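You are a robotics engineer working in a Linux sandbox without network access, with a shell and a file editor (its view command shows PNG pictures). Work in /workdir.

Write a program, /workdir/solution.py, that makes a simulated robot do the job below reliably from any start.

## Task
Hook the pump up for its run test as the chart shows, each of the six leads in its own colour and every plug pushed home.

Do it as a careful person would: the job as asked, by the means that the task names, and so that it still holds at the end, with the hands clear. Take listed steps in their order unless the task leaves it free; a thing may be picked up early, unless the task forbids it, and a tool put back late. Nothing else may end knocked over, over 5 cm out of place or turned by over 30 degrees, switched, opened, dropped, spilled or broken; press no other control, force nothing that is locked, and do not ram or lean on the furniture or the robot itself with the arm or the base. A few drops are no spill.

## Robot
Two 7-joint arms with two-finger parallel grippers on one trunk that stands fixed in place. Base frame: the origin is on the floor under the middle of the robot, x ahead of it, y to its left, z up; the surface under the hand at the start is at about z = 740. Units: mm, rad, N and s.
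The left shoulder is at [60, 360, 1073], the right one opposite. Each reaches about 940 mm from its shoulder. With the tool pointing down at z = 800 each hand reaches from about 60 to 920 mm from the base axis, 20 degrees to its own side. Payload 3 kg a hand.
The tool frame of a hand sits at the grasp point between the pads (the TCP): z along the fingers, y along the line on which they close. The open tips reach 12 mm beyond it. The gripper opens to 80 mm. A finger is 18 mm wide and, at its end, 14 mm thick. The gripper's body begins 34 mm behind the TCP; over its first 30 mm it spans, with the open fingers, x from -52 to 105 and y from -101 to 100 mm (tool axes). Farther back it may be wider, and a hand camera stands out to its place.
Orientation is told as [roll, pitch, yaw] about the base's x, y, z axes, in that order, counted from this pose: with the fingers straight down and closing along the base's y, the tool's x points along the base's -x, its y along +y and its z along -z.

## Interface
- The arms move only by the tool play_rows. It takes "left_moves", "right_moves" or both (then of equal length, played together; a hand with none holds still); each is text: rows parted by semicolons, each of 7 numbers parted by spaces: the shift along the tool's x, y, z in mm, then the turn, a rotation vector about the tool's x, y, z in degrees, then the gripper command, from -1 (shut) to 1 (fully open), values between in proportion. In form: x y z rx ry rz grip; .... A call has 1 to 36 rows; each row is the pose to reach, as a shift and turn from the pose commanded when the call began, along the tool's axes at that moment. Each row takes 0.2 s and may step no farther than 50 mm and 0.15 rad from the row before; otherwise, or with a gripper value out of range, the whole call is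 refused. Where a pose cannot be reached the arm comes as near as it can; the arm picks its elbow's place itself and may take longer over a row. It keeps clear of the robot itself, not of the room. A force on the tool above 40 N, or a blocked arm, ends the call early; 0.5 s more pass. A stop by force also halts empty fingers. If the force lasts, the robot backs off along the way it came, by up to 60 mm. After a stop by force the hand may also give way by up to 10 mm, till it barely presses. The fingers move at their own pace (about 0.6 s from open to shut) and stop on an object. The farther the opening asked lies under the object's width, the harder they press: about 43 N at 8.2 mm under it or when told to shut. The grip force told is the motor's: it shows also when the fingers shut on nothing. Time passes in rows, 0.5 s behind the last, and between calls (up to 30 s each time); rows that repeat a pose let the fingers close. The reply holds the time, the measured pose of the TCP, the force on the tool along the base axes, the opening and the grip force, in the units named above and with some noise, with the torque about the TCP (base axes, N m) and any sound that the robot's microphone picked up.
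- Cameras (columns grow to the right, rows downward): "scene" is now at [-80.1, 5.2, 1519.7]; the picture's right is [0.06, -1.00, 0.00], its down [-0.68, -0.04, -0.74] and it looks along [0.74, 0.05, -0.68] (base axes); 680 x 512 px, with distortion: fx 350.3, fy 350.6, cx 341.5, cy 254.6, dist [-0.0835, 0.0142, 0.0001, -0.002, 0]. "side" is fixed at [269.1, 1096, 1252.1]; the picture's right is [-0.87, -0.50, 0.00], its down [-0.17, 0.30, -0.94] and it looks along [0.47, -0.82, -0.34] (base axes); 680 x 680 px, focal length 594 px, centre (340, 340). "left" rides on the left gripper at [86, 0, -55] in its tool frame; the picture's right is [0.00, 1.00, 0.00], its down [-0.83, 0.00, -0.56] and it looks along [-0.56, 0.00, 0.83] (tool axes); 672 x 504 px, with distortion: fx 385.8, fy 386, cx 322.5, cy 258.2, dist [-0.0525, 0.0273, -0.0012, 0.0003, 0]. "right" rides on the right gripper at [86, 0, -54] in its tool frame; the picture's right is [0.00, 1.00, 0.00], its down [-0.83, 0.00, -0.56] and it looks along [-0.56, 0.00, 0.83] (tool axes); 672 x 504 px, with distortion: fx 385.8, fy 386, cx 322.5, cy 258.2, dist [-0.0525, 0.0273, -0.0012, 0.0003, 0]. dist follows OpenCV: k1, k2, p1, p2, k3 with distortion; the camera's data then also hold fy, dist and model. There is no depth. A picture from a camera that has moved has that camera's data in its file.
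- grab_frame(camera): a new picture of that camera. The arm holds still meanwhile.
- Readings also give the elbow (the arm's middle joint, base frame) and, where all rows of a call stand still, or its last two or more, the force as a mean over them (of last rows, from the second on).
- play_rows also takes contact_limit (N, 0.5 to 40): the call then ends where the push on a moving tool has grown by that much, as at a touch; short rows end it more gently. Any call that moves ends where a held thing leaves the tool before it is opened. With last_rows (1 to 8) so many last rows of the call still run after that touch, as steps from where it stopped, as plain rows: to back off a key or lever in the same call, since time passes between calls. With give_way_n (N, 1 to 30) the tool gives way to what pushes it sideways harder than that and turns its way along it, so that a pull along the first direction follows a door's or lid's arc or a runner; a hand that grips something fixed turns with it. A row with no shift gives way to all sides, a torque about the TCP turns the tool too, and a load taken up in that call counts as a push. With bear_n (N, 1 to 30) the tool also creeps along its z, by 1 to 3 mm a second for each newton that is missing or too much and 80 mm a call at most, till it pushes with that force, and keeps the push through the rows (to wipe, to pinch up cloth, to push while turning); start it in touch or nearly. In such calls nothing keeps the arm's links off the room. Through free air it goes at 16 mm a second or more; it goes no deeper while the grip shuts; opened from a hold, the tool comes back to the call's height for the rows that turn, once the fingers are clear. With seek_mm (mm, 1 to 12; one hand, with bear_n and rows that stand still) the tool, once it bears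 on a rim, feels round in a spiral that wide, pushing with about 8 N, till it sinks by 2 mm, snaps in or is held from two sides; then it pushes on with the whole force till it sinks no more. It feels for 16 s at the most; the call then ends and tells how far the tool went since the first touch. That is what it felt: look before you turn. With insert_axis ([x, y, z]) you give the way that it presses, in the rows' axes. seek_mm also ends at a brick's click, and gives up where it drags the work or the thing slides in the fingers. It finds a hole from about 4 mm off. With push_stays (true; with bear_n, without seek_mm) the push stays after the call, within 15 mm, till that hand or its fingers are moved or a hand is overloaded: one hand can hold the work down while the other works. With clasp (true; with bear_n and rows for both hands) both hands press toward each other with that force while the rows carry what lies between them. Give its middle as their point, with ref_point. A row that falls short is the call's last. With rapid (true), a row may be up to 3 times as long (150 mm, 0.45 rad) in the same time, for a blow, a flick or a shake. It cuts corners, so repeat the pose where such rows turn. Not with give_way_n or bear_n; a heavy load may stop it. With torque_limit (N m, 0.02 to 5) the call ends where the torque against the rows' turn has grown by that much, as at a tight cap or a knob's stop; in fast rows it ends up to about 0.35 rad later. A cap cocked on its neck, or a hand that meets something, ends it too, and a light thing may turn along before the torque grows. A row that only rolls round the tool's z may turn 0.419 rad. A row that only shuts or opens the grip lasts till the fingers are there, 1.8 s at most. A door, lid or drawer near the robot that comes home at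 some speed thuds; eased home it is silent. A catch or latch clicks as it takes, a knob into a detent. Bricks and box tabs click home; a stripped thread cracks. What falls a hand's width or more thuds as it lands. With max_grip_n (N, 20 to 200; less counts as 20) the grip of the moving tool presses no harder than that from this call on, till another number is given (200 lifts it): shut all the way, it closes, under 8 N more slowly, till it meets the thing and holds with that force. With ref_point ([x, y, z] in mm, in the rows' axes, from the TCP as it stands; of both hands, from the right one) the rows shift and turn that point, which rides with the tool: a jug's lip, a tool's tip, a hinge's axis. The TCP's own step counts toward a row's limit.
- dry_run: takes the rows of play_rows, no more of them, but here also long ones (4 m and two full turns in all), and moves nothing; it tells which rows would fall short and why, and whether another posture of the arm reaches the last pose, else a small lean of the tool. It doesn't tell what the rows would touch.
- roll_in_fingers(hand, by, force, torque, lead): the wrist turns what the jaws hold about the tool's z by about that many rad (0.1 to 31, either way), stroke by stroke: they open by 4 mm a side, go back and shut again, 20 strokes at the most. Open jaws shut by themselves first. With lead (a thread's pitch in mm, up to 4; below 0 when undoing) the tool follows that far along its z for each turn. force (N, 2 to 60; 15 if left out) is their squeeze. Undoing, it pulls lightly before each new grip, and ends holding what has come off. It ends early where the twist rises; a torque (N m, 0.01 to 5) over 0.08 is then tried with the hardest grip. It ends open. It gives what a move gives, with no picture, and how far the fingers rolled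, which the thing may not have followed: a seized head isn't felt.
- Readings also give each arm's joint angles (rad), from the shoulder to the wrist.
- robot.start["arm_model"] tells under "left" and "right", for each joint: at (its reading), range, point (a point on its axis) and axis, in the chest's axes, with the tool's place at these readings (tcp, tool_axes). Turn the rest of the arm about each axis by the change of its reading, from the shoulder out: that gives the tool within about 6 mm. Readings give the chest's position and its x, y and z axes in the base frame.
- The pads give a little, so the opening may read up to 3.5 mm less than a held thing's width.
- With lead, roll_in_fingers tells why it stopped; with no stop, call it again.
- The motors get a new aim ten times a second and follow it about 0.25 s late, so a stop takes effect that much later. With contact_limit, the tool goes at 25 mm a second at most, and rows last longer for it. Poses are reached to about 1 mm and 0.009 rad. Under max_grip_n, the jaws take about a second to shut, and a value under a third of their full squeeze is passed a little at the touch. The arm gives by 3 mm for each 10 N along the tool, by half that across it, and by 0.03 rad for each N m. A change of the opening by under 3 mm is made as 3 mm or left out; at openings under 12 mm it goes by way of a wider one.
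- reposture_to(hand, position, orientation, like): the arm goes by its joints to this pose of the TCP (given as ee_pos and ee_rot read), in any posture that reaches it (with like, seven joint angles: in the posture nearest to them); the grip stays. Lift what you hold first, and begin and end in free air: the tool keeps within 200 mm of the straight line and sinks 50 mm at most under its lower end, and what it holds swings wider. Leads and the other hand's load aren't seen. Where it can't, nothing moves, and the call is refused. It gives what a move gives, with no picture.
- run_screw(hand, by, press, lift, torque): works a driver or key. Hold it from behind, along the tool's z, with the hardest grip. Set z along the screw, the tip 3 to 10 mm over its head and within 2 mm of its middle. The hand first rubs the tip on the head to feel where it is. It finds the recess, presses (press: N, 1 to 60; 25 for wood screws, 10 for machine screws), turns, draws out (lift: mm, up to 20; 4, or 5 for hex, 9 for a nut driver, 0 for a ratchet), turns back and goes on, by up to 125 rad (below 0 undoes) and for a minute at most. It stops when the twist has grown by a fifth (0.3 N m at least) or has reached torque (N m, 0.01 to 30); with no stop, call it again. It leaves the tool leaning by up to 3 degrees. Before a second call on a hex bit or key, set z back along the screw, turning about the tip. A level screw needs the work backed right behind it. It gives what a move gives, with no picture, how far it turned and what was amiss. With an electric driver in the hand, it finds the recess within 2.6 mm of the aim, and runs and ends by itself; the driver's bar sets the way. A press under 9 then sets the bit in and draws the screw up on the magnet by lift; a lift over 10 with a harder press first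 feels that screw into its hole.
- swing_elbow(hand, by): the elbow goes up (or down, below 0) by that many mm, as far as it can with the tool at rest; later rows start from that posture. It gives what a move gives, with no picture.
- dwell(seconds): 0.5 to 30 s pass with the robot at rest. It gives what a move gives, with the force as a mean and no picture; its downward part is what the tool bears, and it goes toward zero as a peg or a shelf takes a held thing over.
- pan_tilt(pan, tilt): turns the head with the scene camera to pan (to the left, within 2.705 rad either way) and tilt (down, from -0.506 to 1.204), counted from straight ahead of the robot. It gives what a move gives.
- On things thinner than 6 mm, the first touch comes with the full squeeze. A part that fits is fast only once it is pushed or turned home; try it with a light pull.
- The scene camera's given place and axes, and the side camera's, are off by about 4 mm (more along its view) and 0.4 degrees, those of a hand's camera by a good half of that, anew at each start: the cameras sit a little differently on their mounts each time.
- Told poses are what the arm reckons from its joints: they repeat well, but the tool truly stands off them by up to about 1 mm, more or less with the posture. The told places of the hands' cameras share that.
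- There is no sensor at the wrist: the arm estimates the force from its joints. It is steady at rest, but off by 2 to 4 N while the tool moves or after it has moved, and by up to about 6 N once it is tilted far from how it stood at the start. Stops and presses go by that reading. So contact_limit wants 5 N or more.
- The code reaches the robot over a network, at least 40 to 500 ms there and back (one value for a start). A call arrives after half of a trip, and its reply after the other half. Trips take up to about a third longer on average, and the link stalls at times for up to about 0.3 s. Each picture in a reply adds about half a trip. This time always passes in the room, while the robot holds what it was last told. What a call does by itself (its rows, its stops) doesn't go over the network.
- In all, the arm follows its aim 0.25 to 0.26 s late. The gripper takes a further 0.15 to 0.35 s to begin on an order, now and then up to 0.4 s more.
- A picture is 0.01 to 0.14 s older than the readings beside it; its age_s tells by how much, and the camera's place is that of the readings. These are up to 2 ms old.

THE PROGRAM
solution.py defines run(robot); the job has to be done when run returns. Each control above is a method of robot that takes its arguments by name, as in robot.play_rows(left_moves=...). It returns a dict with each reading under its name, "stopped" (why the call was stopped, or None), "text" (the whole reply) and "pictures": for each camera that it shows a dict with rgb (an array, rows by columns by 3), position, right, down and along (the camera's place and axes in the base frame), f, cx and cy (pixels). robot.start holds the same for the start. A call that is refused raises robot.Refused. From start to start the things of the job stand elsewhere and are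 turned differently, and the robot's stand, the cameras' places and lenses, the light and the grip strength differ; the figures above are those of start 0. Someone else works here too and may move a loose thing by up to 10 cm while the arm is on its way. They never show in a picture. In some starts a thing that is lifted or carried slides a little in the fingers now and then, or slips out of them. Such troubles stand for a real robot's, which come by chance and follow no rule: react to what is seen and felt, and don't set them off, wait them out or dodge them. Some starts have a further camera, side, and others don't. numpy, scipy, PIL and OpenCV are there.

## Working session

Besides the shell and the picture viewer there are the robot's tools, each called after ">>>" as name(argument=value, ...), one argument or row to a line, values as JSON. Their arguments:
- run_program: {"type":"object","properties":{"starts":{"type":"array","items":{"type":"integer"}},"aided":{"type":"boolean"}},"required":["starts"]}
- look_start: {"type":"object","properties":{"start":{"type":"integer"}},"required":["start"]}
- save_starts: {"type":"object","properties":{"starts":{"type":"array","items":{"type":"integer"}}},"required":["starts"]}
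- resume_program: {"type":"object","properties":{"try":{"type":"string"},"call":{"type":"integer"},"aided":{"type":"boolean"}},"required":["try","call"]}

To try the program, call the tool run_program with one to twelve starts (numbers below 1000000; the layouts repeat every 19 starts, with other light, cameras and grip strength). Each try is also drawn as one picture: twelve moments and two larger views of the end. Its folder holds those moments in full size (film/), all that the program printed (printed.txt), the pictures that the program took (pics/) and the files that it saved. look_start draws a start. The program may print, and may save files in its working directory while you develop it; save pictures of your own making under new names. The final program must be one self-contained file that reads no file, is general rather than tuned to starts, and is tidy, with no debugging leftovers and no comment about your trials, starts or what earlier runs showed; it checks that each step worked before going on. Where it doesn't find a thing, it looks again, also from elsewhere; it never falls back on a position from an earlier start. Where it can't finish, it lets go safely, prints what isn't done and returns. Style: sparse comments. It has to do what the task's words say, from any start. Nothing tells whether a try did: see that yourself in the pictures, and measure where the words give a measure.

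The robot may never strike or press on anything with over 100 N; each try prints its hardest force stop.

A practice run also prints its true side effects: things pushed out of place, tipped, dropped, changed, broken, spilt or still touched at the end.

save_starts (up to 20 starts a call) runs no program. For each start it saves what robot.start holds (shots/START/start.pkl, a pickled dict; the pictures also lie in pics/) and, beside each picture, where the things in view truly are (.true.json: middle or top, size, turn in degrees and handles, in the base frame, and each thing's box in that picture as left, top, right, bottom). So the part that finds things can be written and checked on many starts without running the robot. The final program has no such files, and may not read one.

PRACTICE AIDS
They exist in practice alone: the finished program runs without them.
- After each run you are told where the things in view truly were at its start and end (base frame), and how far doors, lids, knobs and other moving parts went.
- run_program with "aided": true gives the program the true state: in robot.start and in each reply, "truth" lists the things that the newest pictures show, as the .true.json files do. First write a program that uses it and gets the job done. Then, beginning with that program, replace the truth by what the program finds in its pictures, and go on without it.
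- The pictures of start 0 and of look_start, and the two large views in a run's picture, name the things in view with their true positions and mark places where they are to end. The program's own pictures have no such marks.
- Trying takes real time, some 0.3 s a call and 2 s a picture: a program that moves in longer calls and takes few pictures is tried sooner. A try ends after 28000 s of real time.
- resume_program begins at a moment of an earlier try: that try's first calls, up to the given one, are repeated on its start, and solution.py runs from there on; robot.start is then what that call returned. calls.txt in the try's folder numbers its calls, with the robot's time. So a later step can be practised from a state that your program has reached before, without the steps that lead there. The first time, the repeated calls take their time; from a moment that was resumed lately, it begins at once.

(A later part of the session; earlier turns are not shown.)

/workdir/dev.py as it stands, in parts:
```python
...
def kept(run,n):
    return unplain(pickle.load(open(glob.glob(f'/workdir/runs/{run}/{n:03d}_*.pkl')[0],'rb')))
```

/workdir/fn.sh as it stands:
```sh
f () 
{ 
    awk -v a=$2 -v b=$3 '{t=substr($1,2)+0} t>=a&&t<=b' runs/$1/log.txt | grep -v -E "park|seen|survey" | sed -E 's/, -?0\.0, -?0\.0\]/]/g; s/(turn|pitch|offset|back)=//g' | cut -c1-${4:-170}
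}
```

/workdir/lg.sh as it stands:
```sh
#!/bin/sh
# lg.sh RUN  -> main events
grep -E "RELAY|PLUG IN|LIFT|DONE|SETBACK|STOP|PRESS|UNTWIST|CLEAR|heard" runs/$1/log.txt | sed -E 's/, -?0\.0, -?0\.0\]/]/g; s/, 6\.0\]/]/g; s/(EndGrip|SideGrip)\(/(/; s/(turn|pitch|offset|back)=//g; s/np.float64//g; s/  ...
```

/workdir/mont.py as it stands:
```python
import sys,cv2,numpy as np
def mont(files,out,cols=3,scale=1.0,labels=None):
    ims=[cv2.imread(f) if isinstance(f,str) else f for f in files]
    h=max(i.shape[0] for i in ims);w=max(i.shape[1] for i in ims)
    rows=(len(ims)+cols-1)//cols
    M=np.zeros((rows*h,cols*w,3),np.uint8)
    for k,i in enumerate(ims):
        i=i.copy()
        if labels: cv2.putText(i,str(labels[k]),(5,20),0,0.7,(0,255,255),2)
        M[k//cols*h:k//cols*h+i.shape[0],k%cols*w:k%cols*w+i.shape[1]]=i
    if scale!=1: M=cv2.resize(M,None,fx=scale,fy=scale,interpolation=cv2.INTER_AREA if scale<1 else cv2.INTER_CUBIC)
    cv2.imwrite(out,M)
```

```bash
cd /workdir && ./lg.sh 021_start2 170
```

```text
[6s c12] RELAY  red left [-89.9, 248.1][90.7] to [-119.0, 276.0][84.0] (-90, 30, 4)
[30s c33] RELAY  black right [-72.4, -344.4][-70.4] to [-143.0, -360.0][-84.0] SkewGrip(25, 31, 9)
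[57s c55] RELAY  white left [-68.8, 395.6][94.0] to [-131.0, 384.0][84.0] (180, 0, 0)
[86s c73] RELAY  blue left [-17.4, 205.4][62.4] to [-191.0, 192.0][84.0] (-84, 34, -3)
[92s c77]    STOP stopped in row 4 (left hand): the force on the tool passed its limit at 40 N
[93s c77] SETBACK stopped in row 4 (left hand): the force on the tool passed its limit at 40 N
[105s c84] RELAY  red right [-36.6, -259.5][-79.3] to [-161.0, -288.0][-84.0] (90, 30, 4)
[133s c105] RELAY  white right [-26.8, -148.7][-78.9] to [-191.0, -132.0][-84.0] (90, 30, 4)
[163s c130] RELAY tug blue right [-108.6, -334.2][-88.2] to [-179.0, -432.0][-84.0] (0, 0, 0)
[191s c149] RELAY  blue left [-75.0, 97.7][64.6] to [-131.0, 108.0][84.0] (-90, 30, 4)
[218s c167] PLUG IN white capacitor C2 left [-132.3, 386.9][85.2] (0, 29, 8) 
[254s c185] DONE capacitor C2 True
[260s c193] PLUG IN red tester L left [-119.0, 251.8][90.2] (0, 33, 11) 
[297s c212] DONE tester L True
[299s c238] RELAY  blue right [-182.5, -437.7][-86.4] to [-119.0, -444.0][84.0] (0, 0, 0)
[332s c254] PLUG IN blue pump U2 right [-111.4, -448.2][69.9] (0, 29, 8) 
[364s c271] DONE pump U2 True
[370s c278] PLUG IN blue tester N left [-153.7, -21.3][88.6] (0, 33, 11) crowded
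[408s c300] DONE tester N True
[411s c304] PLUG IN yellow capacitor C1 right [-196.9, -175.5][13.1] (0, 29, 8) 
[436s c319] SETBACK a hand fell short of its aim
[456s c331] RELAY  yellow left [-107.5, 19.8][50.7] to [-191.0, 504.0][84.0] (0, 22, 0)
[489s c349] PLUG IN red pump U1 left [-153.1, -254.7][-88.1] (0, 29, 8) crowded
[528s c370] DONE pump U1 True
[532s c375] PLUG IN yellow tester AUX left [-189.6, 505.8][92.9] (0, 33, 11) 
[566s c392] DONE tester AUX True
[568s c397] PLUG IN green tester PE left [-170.5, 350.7][90.0] (0, 33, 11) 
[607s c417] DONE tester PE True
[610s c426] RELAY  black left [-151.4, 183.9][90.5] to [-167.0, 240.0][84.0] (180, 22, -7)
[641s c471] PLUG IN black tester COM left [-166.7, 240.6][87.6] (0, 33, 11) 
[660s c478]    STOP stopped in row 5 (left hand): the held thing left the tool
[662s c478] SETBACK stopped in row 5 (left hand): the held thing left the tool
[675s c508] RELAY  green right [-177.3, -209.0][-86.4] to [-191.0, -312.0][84.0] (180, 0, 0)
[713s c526] PLUG IN white pump Z1 right [-225.6, -44.7][-175.8] (0, 29, 8) 
[752s c542] SETBACK the plug sat badly in the fingers
[766s c567] PLUG IN green pump PE right [-191.7, -305.4][126.2] (0, 29, 8) 
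[804s c585] DONE pump PE True
[807s c589] PLUG IN white pump Z1 right [-220.0, -53.7][133.1] (0, 29, 8) crowded
[846s c609] DONE pump Z1 True
[849s c615] PLUG IN black tester COM left [-167.1, 214.1][96.5] (0, 33, 11) 
[882s c632] DONE tester COM True
[884s c645] RELAY  yellow left [-208.7, 117.5][129.0] to [-191.0, 432.0][84.0] (-90, 30, 4)
[916s c664] PLUG IN yellow capacitor C1 left [-171.0, 412.8][87.9] (0, 29, 8) 
[952s c682] DONE capacitor C1 True
[955s c709] RELAY  black right [-143.5, -258.6][-85.4] to [-191.0, -204.0][84.0] (90, 30, 4)
[990s c725] PLUG IN black pump Z2 right [-193.6, -200.6][55.4] (0, 29, 8) crowded
[1052s c774] SETBACK the plug sat badly in the fingers
[1061s c779] PLUG IN black pump Z2 right [-192.0, -212.9][26.2] (0, 29, 8) crowded
[1073s c787]    STOP stopped in row 6 (right hand): the held thing left the tool
[1075s c787] SETBACK stopped in row 6 (right hand): the held thing left the tool
[1086s c793] PLUG IN black pump Z2 right [-198.0, -226.0][24.0] (0, 29, 8) 
[1151s c843] SETBACK the plug sat badly in the fingers
[1160s c867] RELAY  black right [-202.7, -224.0][-0.2] to [-185.0, -228.0][84.0] SkewGrip(10, 31, 3)
[1197s c920] LIFT black left pinch [-199.8, -184.7, 12.0][56.4, -0.0, 180.0] 436 of 492 + 0 to [-185.0, -228.0][84.0] via [-193.8, -169.2, 51.6][56.4, -0.0, 180.0] [-191.
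[1244s c956] RELAY  black right [-160.0, -141.6][-132.1] to [-167.0, -228.0][84.0] (-90, 30, 4)
[1264s c962] SETBACK the fingers didn't close on the plug
[1279s c988] RELAY  black left [-160.4, -139.0][-108.2] to [-167.0, -228.0][84.0] (180, 22, 0)
[1298s c996]    STOP stopped in row 20 (left hand): the force on the tool passed its limit at 51 N
[1304s c996] SETBACK stopped in row 20 (left hand): the force on the tool passed its limit at 51 N
[1333s c1012] LIFT black right pinch [-146.0, -70.8, 14.3][77.2, -20.0, 180.0] 316 of 417 + 0 to [-167.0, -228.0][-84.0] via [-142.2, -60.2, 53.8][77.2, -20.0, 180.0] [-1
[1369s c1032] RELAY  black right [-153.0, -95.8][139.9] to [-167.0, -228.0][-84.0] (180, 0, 0)
[1384s c1041]    STOP stopped in row 14 (right hand): the force on the tool passed its limit at 45 N
[1389s c1041] SETBACK stopped in row 14 (right hand): the force on the tool passed its limit at 45 N
[1412s c1052] RELAY  black right [-142.7, -125.1][143.9] to [-167.0, -228.0][-84.0] (96, 31, 0)
[1430s c1061]    STOP stopped in row 20 (right hand): the held thing left the tool
[1435s c1061] SETBACK stopped in row 20 (right hand): the held thing left the tool
[1454s c1073] LIFT black right pinch [-138.6, -100.4, 14.3][72.3, -20.0, -180.0] 337 of 443 + 0 to [-167.0, -228.0][-84.0] via [-134.0, -85.0, 53.7][72.3, -20.0, -180.0] 
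[1492s c1095] RELAY  black left [-164.9, -122.9][-134.9] to [-167.0, -228.0][-84.0] SkewGrip(10, 31, 3)
[1504s c1099] SETBACK the plug isn't where it was seen
[1516s c1108] RELAY  black left [-164.9, -122.9][-134.9] to [-167.0, -228.0][-84.0] (0, 22, 0)
[1527s c1112] SETBACK the plug isn't where it was seen
[1540s c1124] RELAY  black right [-164.8, -122.7][-134.9] to [-167.0, -228.0][-84.0] (180, 0, 0)
[1557s c1133]    STOP stopped in row 13 (right hand): the force on the tool passed its limit at 59 N
[1561s c1133] SETBACK stopped in row 13 (right hand): the force on the tool passed its limit at 59 N
[1583s c1140]    heard: thud
```

```bash
cd /workdir && cat t_look.py && python3 t_look.py 021_start10 8:20:2 && grep -E "survey" runs/021_start10/log.txt | cut -c1-80
```

```text
from dev import *
import re
def show(run,ns,out,cols=2,scale=1.0,crop=(130,1150)):
    ims=[]
    for n in ns:
        d=kept(run,n)
        standing=[mouth_of(s)+cuboid((-44,0),(-9,9),(-8,8)) for s in d['plugged']]
        sv=Survey(d['views'],d['fixtures'],d['edge'],d['plugged'])
        plugs=[p for c in COLOURS for p in sv.loose_ends(c) if p.seen]
        im=draw_survey(sv,plugs)[70:350,crop[0]:crop[1]].copy()
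        cv2.putText(im,str(n),(5,20),0,.7,(255,255,255),2)
        ims.append(im)
    while len(ims)%cols: ims.append(ims[0]*0)
    cv2.imwrite(out,cv2.resize(np.vstack([np.hstack(ims[i:i+cols]) for i in range(0,len(ims),cols)]),None,fx=scale,fy=scale,interpolation=cv2.INTER_AREA))
def surveys(run): return [int(m) for m in re.findall(r'survey (\d+)',open(f'/workdir/runs/{run}/log.txt').read())]
if __name__=='__main__':
    run=sys.argv[1]; ns=surveys(run); a,b,c=map(int,sys.argv[2].split(':'))
    print(ns[a:b:c]); show(run,ns[a:b:c],'v/sv.png',2,0.8)
[20, 26, 34, 40, 48, 56]
[8s c9] survey 2 12 loose 0 in
[39s c36] survey 4 11 loose 0 in
[66s c54] survey 6 12 loose 0 in
[90s c72] survey 8 12 loose 0 in
[115s c90] survey 10 12 loose 0 in
[145s c106] survey 12 12 loose 0 in
[174s c122] survey 14 12 loose 0 in
[202s c141] survey 16 12 loose 0 in
[245s c167] survey 20 10 loose 1 in
[286s c192] survey 24 9 loose 2 in
[316s c215] survey 26 9 loose 2 in
[352s c239] survey 30 8 loose 3 in
[396s c265] survey 34 7 loose 4 in
[437s c291] survey 38 6 loose 5 in
[470s c317] survey 40 6 loose 5 in
[506s c341] survey 44 5 loose 6 in
[543s c365] survey 48 4 loose 7 in
[581s c389] survey 52 3 loose 8 in
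[624s c416] survey 56 2 loose 9 in
[665s c441] survey 60 1 loose 10 in
[702s c465] survey 64 0 loose 11 in
```

View /workdir/v/sv.png

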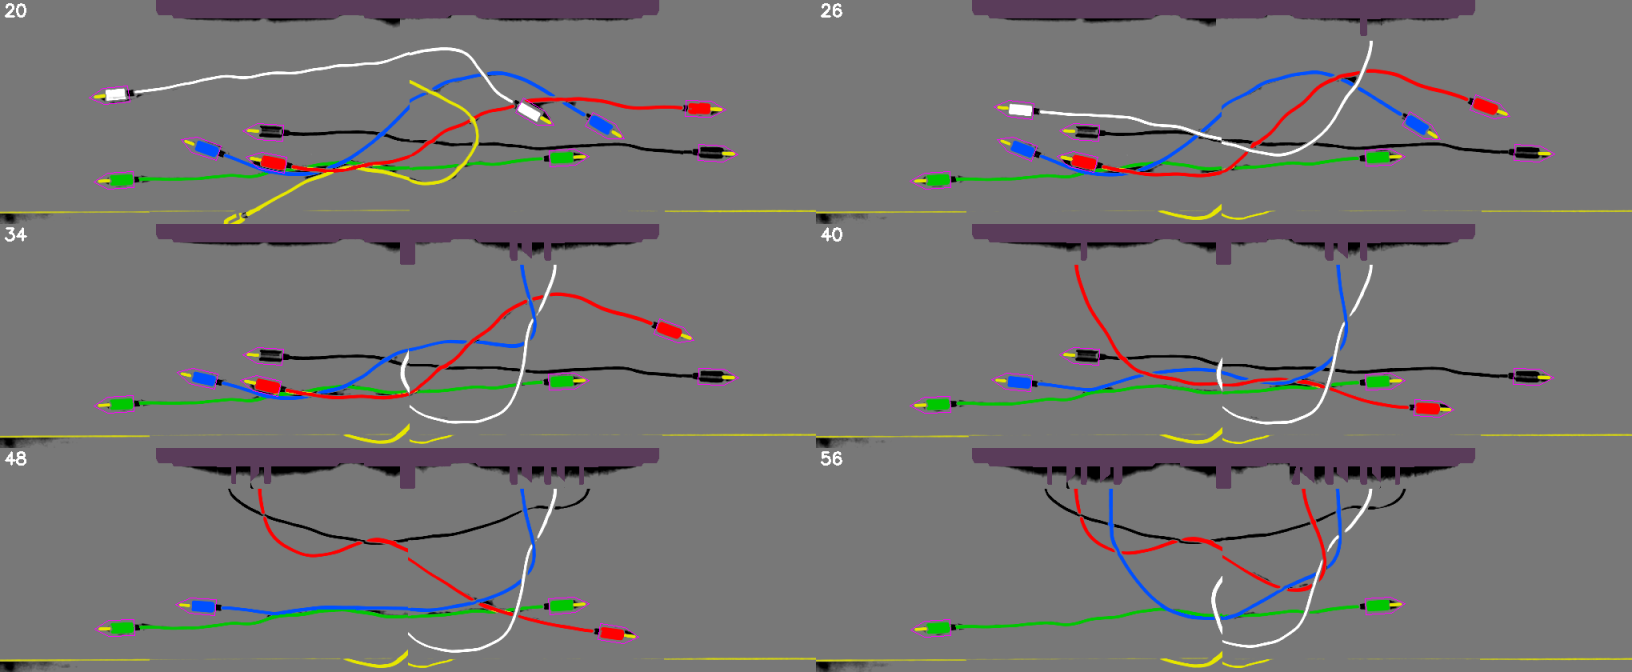

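```bash
cd /workdir && cat dev.py && python3 - <<'EOF'
from dev import *
d=kept('021_start10',64)
ims=[cv2.cvtColor(np.rot90(v.rgb,2).astype(np.uint8),cv2.COLOR_RGB2BGR) for v in d['views']]
print(len(ims))
cv2.imwrite('v/a.png',np.vstack([np.hstack(ims[:2]),np.hstack(ims[2:4])]))
EOF
```

```text
import glob,pickle,json,sys
exec(''.join(open(f).read() for f in sorted(glob.glob('/workdir/src/[a-y]_*.py'))))
from mont import mont
def note(*a): pass
def keep(*a,**k): return 0
_ARMS=[]
def mkview(d):
    v=View.__new__(View); v.__dict__.update(d); v.rgb=d['rgb'].astype(np.float32); v.tool=Pose(*d['tool']); v.features={}; return v
def load(f):
    d=pickle.load(open(f,'rb'))
    if 'views' in d: d['views']=[mkview(x) for x in d['views']]
    if 'rig' in d: d['rig']=Pose(*d['rig'])
    return d
def bgr(a): return np.ascontiguousarray(np.clip(a,0,255).astype(np.uint8)[...,::-1])
def upright(a): return np.ascontiguousarray(a[::-1,::-1])
def reframe(v,rig):
    v.eye=rig.local(v.eye); v.axes=v.axes@rig.R; v.tool=rig.inverse().then(v.tool); return v
PAL={'red':(0,0,255),'blue':(255,80,0),'green':(0,200,0),'yellow':(0,230,230),'white':(255,255,255),'black':(0,0,0)}
def draw_survey(sv,plugs=(),extra=None):
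    im=np.full((*MAP_SHAPE,3),120.)
    im[~sv.seen]=(90,60,90)
    for c,s in sv.scores.items(): im=im*(1-s[...,None])+s[...,None]*np.array(PAL[c])
    im=im.astype(np.uint8)
    def px(p): return tuple(int(round(v)) for v in (p[:2]-MAP_FROM)[::-1])
    for p in plugs:
        cv2.polylines(im,[np.array([px(q) for q in p.pose.at([(-16,10,0),(16,10,0),(34,0,0),(16,-10,0),(-16,-10,0)])])],True,(255,0,255))
    if extra: extra(im,px)
    return upright(im)
class FakeRobot:
    def __init__(s,start): s.start=start
def start_views(i):
    st=pickle.load(open(f'/workdir/shots/{i}/start.pkl','rb')); arms=Arms(FakeRobot(st))
    for a in arms: a.calibrate(st)
    vs=[a.look(st) for a in arms]; rig=find_rig(vs,740); rig,_=fit_rig(vs,rig,SOCKETS,vec(5,5,1,.01,.01,.5),(8,4,2))
    return [reframe(v,rig) for v in vs],rig
def overlay(v,items,zoom=4,size=(110,90),centre=None,gain=1.0):
    "items: list of (pose,outline)"
    c=v.project(items[0][0].p if centre is None else centre)
    im=cv2.resize(bgr(cv2.getRectSubPix(v.rgb,size,(float(c[0]),float(c[1])))*gain),None,fx=zoom,fy=zoom,interpolation=cv2.INTER_CUBIC)
    o=(np.array(size)*zoom-1)/2
    for k,(pose,outline) in enumerate(items):
        e=outline(v,pose)
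        for m in v.project(pose.at((e.start+e.end)/2)):
            cv2.circle(im,tuple(int(round(t)) for t in (m-c)*zoom+o),1,((255,0,255),(255,255,0),(0,255,255))[k%3],-1)
    return upright(im)
def ypr(R):
    r=Rotation.from_matrix(R).as_euler('xyz',degrees=True); return np.array([r[2],-r[1],r[0]]).round(1)
def unplain(x):
    if isinstance(x,tuple) and x[0]=='View': return mkview(x[1])
    if isinstance(x,tuple) and x[0]=='Pose': return Pose(*x[1])
    if isinstance(x,list): return [unplain(y) for y in x]
    if isinstance(x,dict): return {k:unplain(y) for k,y in x.items()}
    return x
def kept(run,n):
    return unplain(pickle.load(open(glob.glob(f'/workdir/runs/{run}/{n:03d}_*.pkl')[0],'rb')))
4
```

View /workdir/v/a.png

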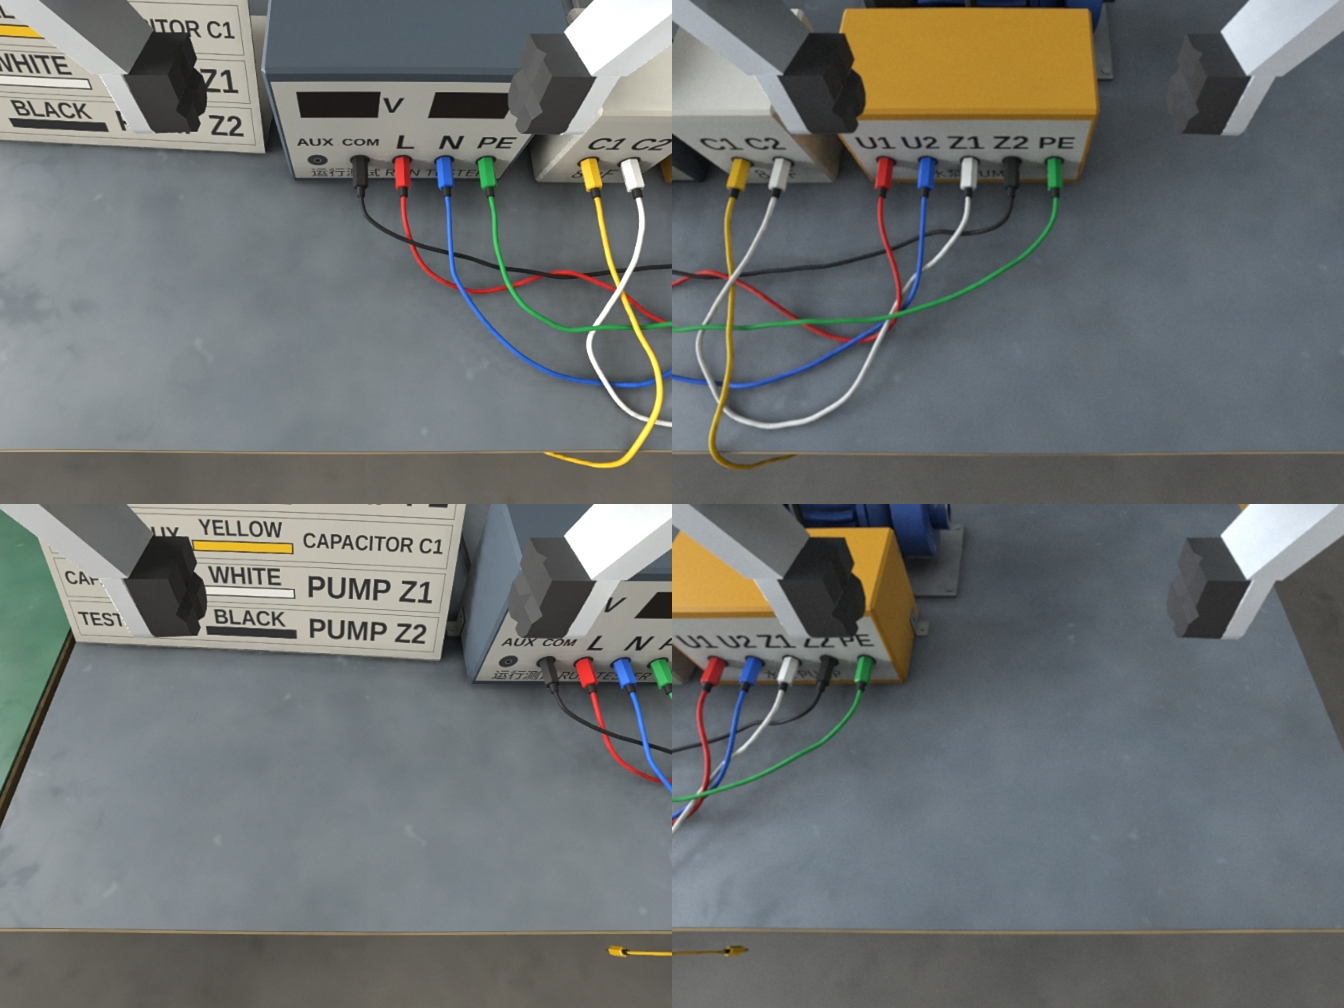

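```bash
cd /workdir && python3 t_look.py 021_start2 7:23:2 && cp v/sv.png v/b.png && python3 t_look.py 021_start2 23:40:2
```

```text
[16, 22, 28, 36, 42, 50, 56, 60]
[67, 75, 81, 92, 103, 107, 111, 115, 119]
```

View /workdir/v/b.png

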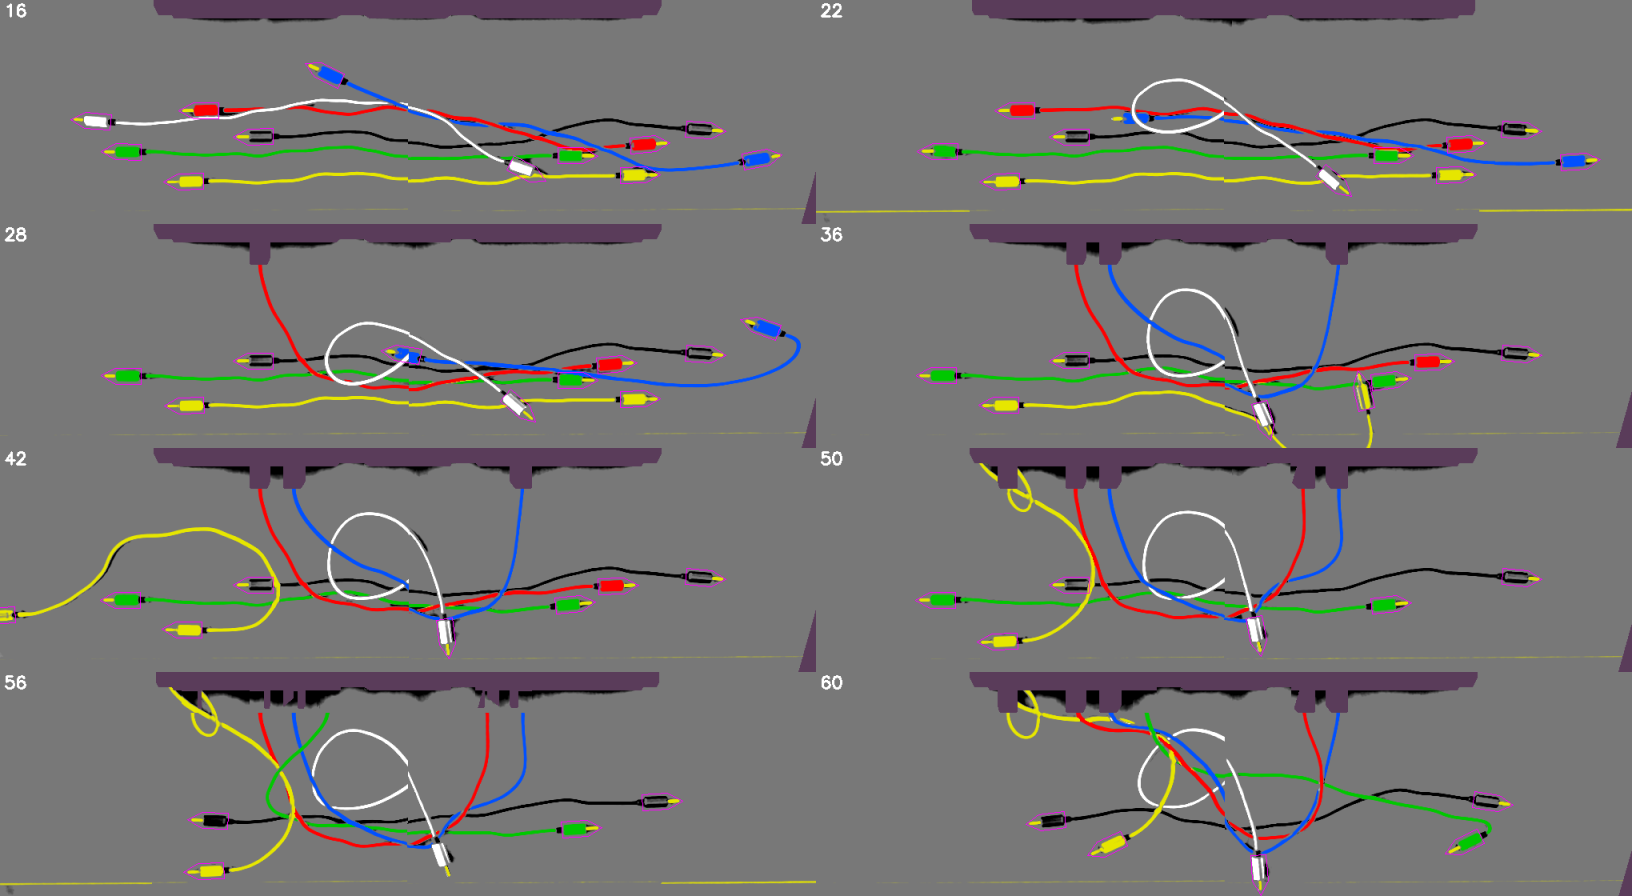

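View /workdir/v/sv.png

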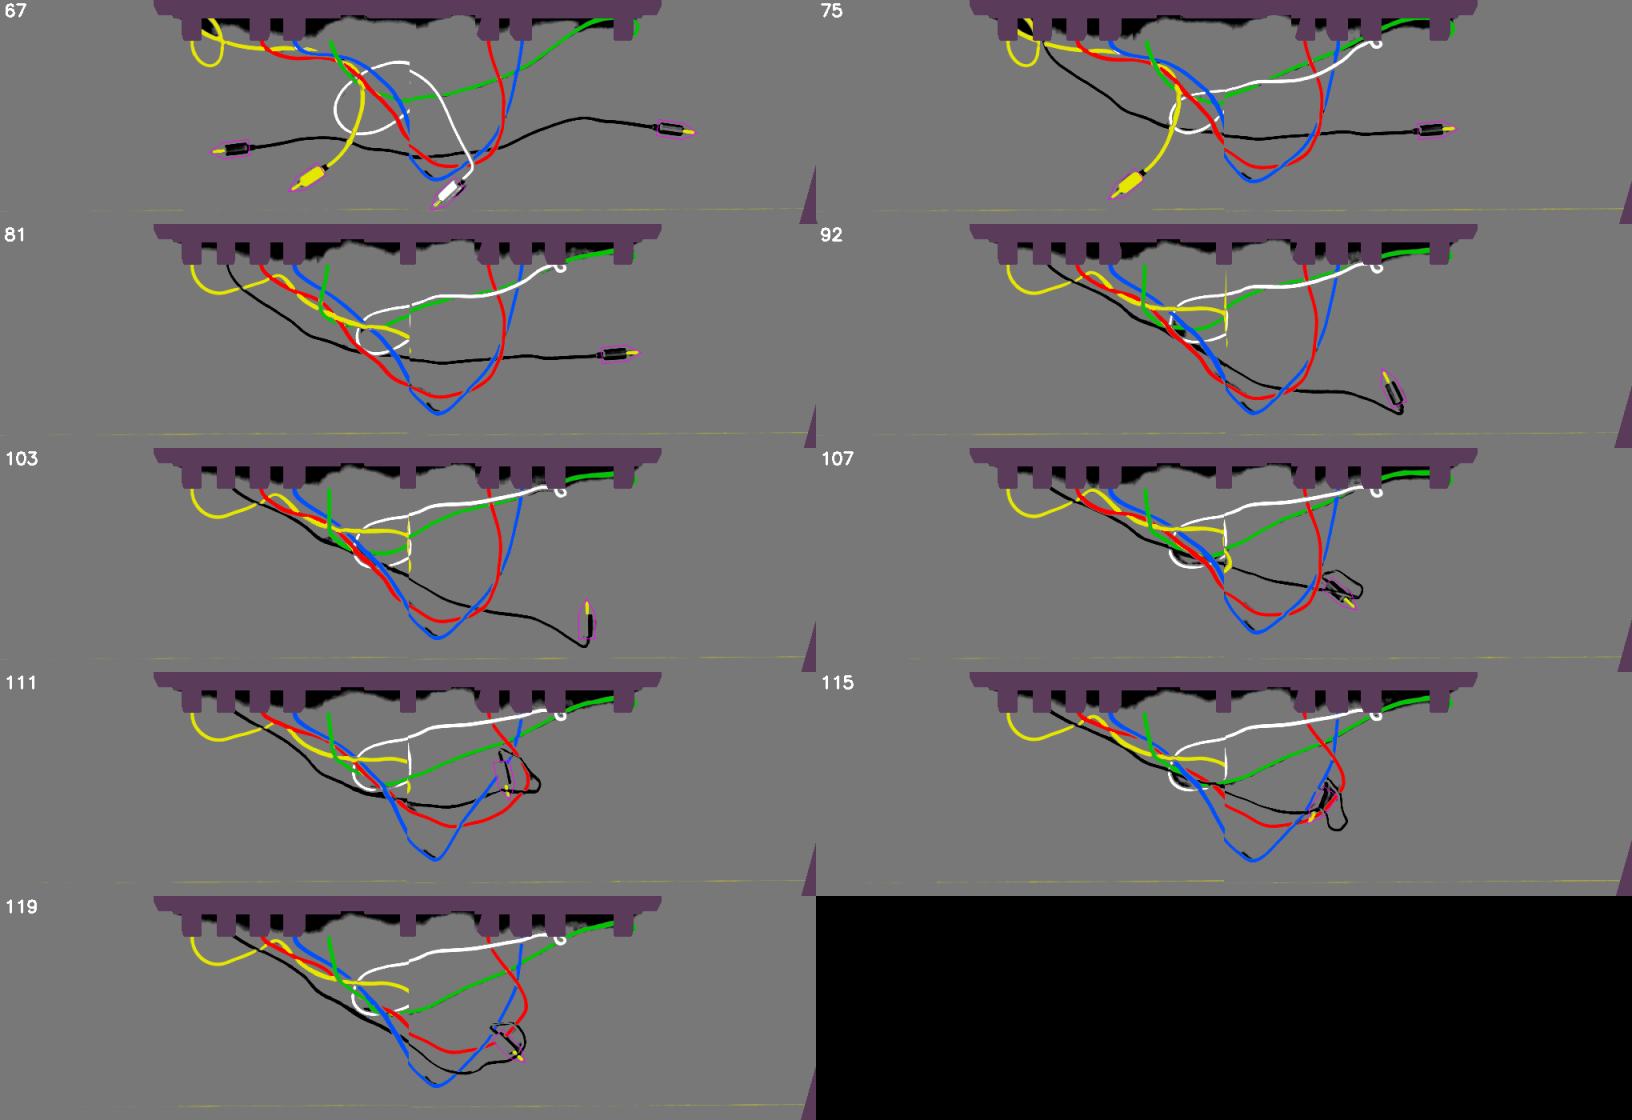

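```bash
cd /workdir && awk '{t=substr($1,2)+0} t>=297&&t<=300' runs/021_start2/log.txt | cut -c1-260 | head -50
```

```text
[297s c212] DONE tester L True
[299s c215] survey 26 10 loose 2 in
[299s c216]    dry: right hand would fall short: row 3, 4, 5, 6, 7, 8, 9, 10, 11, 12, 13 (row 3: joint 1, 7 at its end (1 is at the shoulder); short by 10.0 mm and 0.122 
[299s c217]    dry: left hand would fall short: row 16 (row 16: the arm is stretched; short by 16.0 mm and 0.0 rad; no clear posture reaches the last pose from here)
[299s c218]    dry: right hand would fall short: row 4, 5, 6, 7, 8, 9, 10, 11 (row 4: joint 1, 3, 7 at its end (1 is at the shoulder); short by 117.0 mm and 0.017 rad; an
[299s c219]    dry: right hand would fall short: row 3, 4, 5, 6, 7, 8, 9, 10, 11, 12 (row 3: joint 1, 7 at its end (1 is at the shoulder); short by 19.0 mm and 0.227 rad;
[299s c220]    dry: right hand would fall short: row 4, 5, 6, 7, 8, 9, 10, 11, 12 (row 4: joint 1, 7 at its end (1 is at the shoulder); short by 15.0 mm and 0.175 rad; an
[299s c223]    dry: right hand would fall short: row 4, 5 (row 4: joint 3, 7 at its end (1 is at the shoulder); short by 88.0 mm and 0.017 rad; another posture of the arm
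[299s c227]    park [-119.0, -444.0, 6.0][-84.0, -0.0, 0.0] 4.14 2
[299s c228]    dry: right hand would fall short: row 4, 5, 6, 7, 8, 9, 10, 11 (row 4: joint 1, 3, 7 at its end (1 is at the shoulder); short by 78.0 mm and 0.017 rad; ano
[299s c228]    park [-119.0, -480.0, 6.0][-84.0, -0.0, 0.0] 4.72 2
[299s c229]    dry: right hand would fall short: row 4, 5, 6, 7, 8, 9, 10, 11 (row 4: joint 3, 7 at its end (1 is at the shoulder); short by 59.0 mm and 0.017 rad; anothe
[299s c229]    park [-209.0, -396.0, 6.0][-84.0, -0.0, 0.0] 5.36 2
[299s c230]    dry: right hand would fall short: row 3, 4, 5, 6, 7, 8, 9, 10, 11 (row 3: joint 1, 7 at its end (1 is at the shoulder); short by 6.0 mm and 0.052 rad; anot
[299s c230]    park [-167.0, -480.0, 6.0][-84.0, -0.0, 0.0] 5.55 2
[299s c231]    dry: right hand would fall short: row 4, 5, 6, 7, 8, 9, 10, 11 (row 4: joint 3, 7 at its end (1 is at the shoulder); short by 78.0 mm and 0.017 rad; anothe
[299s c231]    park [-119.0, -516.0, 6.0][-84.0, -0.0, 0.0] 5.60 2
[299s c232]    dry: right hand would fall short: row 4, 5, 6, 7, 8, 9, 10 (row 4: joint 3, 7 at its end (1 is at the shoulder); short by 38.0 mm and 0.017 rad; another po
[299s c232]    park [-167.0, -516.0, 6.0][-84.0, -0.0, 0.0] 6.29 2
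[299s c233]    dry: right hand would fall short: row 4, 5, 6, 7, 8, 9, 10, 11 (row 4: joint 3, 7 at its end (1 is at the shoulder); short by 59.0 mm and 0.017 rad; anothe
[299s c233]    park [-215.0, -468.0, 6.0][-84.0, -0.0, 0.0] 6.50 2
[299s c234]    dry: right hand would fall short: row 4, 5, 6, 7, 8, 9, 10, 11 (row 4: joint 3, 7 at its end (1 is at the shoulder); short by 97.0 mm and 0.017 rad; anothe
[299s c234]    park [-179.0, -396.0, 6.0][-84.0, -0.0, 0.0] 6.90 2
[299s c235]    dry: right hand would fall short: row 3, 4, 5, 6, 7, 8, 9, 10, 11 (row 3: joint 1, 7 at its end (1 is at the shoulder); short by 4.0 mm and 0.035 rad; anot
[299s c235]    park [-197.0, -492.0, 6.0][-84.0, -0.0, 0.0] 7.17 2
[299s c236]    dry: right hand would fall short: row 4, 5, 6, 7, 8, 9, 10, 11 (row 4: joint 3, 7 at its end (1 is at the shoulder); short by 85.0 mm and 0.0 rad; another 
[299s c236]    park [-119.0, -444.0, 6.0][84.0, -0.0, 0.0] 7.17 2
[299s c238] RELAY  blue right [-182.5, -437.7, 6.0][-86.4, 0.0, -0.0] to [-119.0, -444.0, 6.0][84.0, -0.0, 0.0] SideGrip(turn=0, pitch=0, back=0)
```

```bash
cd /workdir && . ./fn.sh; f 021_start2 408 440 260; echo; f 021_start2 985 1060 200 | head -50
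```

```text
[408s c300] DONE tester N True
[411s c304] PLUG IN yellow capacitor C1 right [-196.9, -175.5, 6.0][13.1] SideGrip(0, 29, 8) 
[418s c308] close 37 [-197.3, -175.9, 9.3][11.7, 5.8, -22.9] 0.96 [-0.5, -0.3, 3.3]
[424s c311] took SideGrip(0, 29, 8) rest -0.00 z -0.00 gap 11.20 
[429s c313] mouth [-0.0, -0.7, -0.6] 1.00 F [-1.9, -1.6, -0.5]
[429s c313] held 38 [-92.1, -37.6, 57.9][0.7, 5.8, 33.1] 0.79 gap 11.20 
[434s c317] held 39 [-39.8, 17.0, 41.6][-0.3, 0.2, 34.0] 0.78 gap 11.20 
[436s c319] SETBACK a hand fell short of its aim

[990s c725] PLUG IN black pump Z2 right [-193.6, -200.6, 6.0][55.4] SideGrip(0, 29, 8) crowded
[996s c728] close 84 [-192.5, -200.9, 7.1][55.2, 0.2, 21.6] 0.74 [0.4, -1.1, 1.1]
[1003s c732] took SideGrip(0, 29, 8) rest 2.80 z 2.80 gap 11.90 above
[1007s c734] mouth [-0.0, 0.0, 0.1] 1.00 F [-1.4, -0.6, 1.8]
[1007s c734] held 85 [-92.3, -171.0, 53.4][-0.1, 10.2, 29.2] 0.44 gap 10.80 
[1010s c737] held 86 [-37.7, -227.1, 51.7][0.6, 10.2, 28.6] 0.41 gap 10.80 
[1012s c738] tip [-3.4, 0.1, -0.2] allowed 22.45 pitch 29.28
[1013s c739] push 10.50 9 -> 0.36 F 3.00 snap False
[1015s c742] held 87 [-37.8, -227.3, 51.9][0.1, 10.1, 29.2] 0.41 gap 10.80 
[1016s c743] tip [-3.0, 0.2, 0.5] allowed 22.45 pitch 29.28
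[1018s c744] push 10.50 9 -> 0.46 F 0.90 snap False
[1020s c747] held 88 [-38.7, -226.5, 50.1][0.4, 9.7, 28.4] 0.38 gap 10.80 
[1021s c748] tip [-3.3, 0.2, -0.5] allowed 22.45 pitch 29.34
[1023s c749] push 10.50 9 -> 0.45 F 1.10 snap False
[1025s c752] held 89 [-38.8, -226.3, 54.0][-0.1, 10.0, 28.1] 0.32 gap 10.80 
[1026s c753] tip [-2.9] allowed 22.45 pitch 29.16
[1028s c754] push 10.50 9 -> 0.43 F 0.09 snap False
[1030s c757] held 90 [-37.9, -225.3, 51.6][0.5, 10.1, 28.0] 0.35 gap 10.80 
[1031s c758] tip [-3.6, -0.2, -0.3] allowed 22.45 pitch 29.22
[1032s c759] push 10.50 9 -> 0.45 F -0.40 snap False
[1034s c762] held 91 [-38.0, -228.9, 52.4][0.1, 10.6, 29.3] 0.35 gap 10.80 
[1036s c763] tip [-3.5, -0.1, -0.2] allowed 22.45 pitch 29.22
[1037s c764] push 10.50 9 -> 0.46 F 0.29 snap False
[1052s c774] SETBACK the plug sat badly in the fingers
```

```bash
cd /workdir; cat t_held.py; python3 t_held.py 021_start2:85,86,87,88,94,96,97,98,99
```

```text
from dev import *
def tile(run,n,zoom=3,size=(130,130)):
    d=kept(run,n); v=d['view']; p=d['pose']
    im=overlay(v,[(p,plug_outline(d['colour']))],zoom=zoom,size=size,centre=p.at((10,0,0)),gain=1.5 if d['colour']=='black' else 1)
    cv2.putText(im,f'{run[4:]}:{n}',(2,14),0,.5,(255,255,255),1); return im
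if __name__=='__main__':
    ims=[tile(a.split(':')[0],int(n)) for a in sys.argv[1:] for n in a.split(':')[1].split(',')]
    while len(ims)%4: ims.append(ims[0]*0)
    cv2.imwrite('v/a.png',np.vstack([np.hstack(ims[i:i+4]) for i in range(0,len(ims),4)]))Traceback (most recent call last):
  File "/workdir/t_held.py", line 7, in <module>
    ims=[tile(a.split(':')[0],int(n)) for a in sys.argv[1:] for n in a.split(':')[1].split(',')]
         ~~~~^^^^^^^^^^^^^^^^^^^^^^^^
  File "/workdir/t_held.py", line 3, in tile
    d=kept(run,n); v=d['view']; p=d['pose']
                     ~^^^^^^^^
KeyError: 'view'
```

View /workdir/v/a.png

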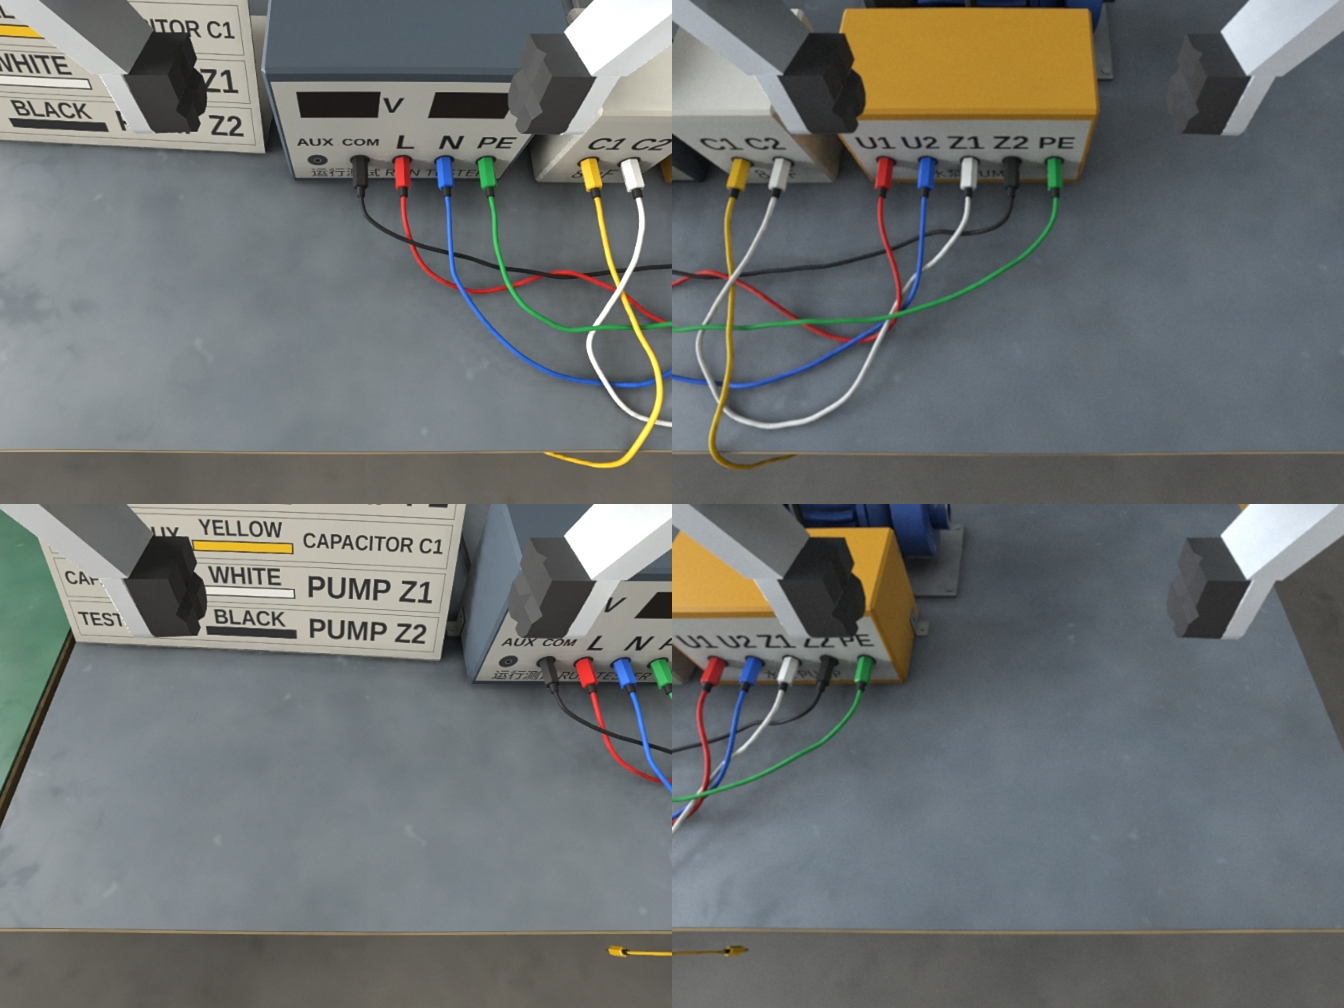

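```bash
cd /workdir && . ./fn.sh; f 021_start2 1086 1110 200 | head; python3 t_held.py 021_start2:85,86,87,88,96,97,98,99
```

```text
[1086s c793] PLUG IN black pump Z2 right [-198.0, -226.0, 6.0][24.0] SideGrip(0, 29, 8) 
[1091s c796] close 95 [-200.6, -222.4, 8.0][18.1, -1.8, 37.8] 0.49 [-0.9, 4.4, 2.0]
[1098s c800] took SideGrip(0, 29, 8) rest 3.00 z 3.20 gap 10.80 
[1102s c802] mouth [-0.0, -0.1, -0.2] 1.00 F [-0.2, -0.3, -0.5]
[1102s c802] held 96 [-92.1, -169.6, 52.0][0.3, -1.4, 26.4] 0.29 gap 10.80 
[1106s c805] held 97 [-38.2, -226.1, 48.0][0.4, -5.9, 34.4] 0.38 gap 10.80 
[1107s c806] tip [-2.9, -0.0, -0.7] allowed 23.09 pitch 31.11
[1109s c807] push 10.50 9 -> 0.95 F 0.70 snap False
```

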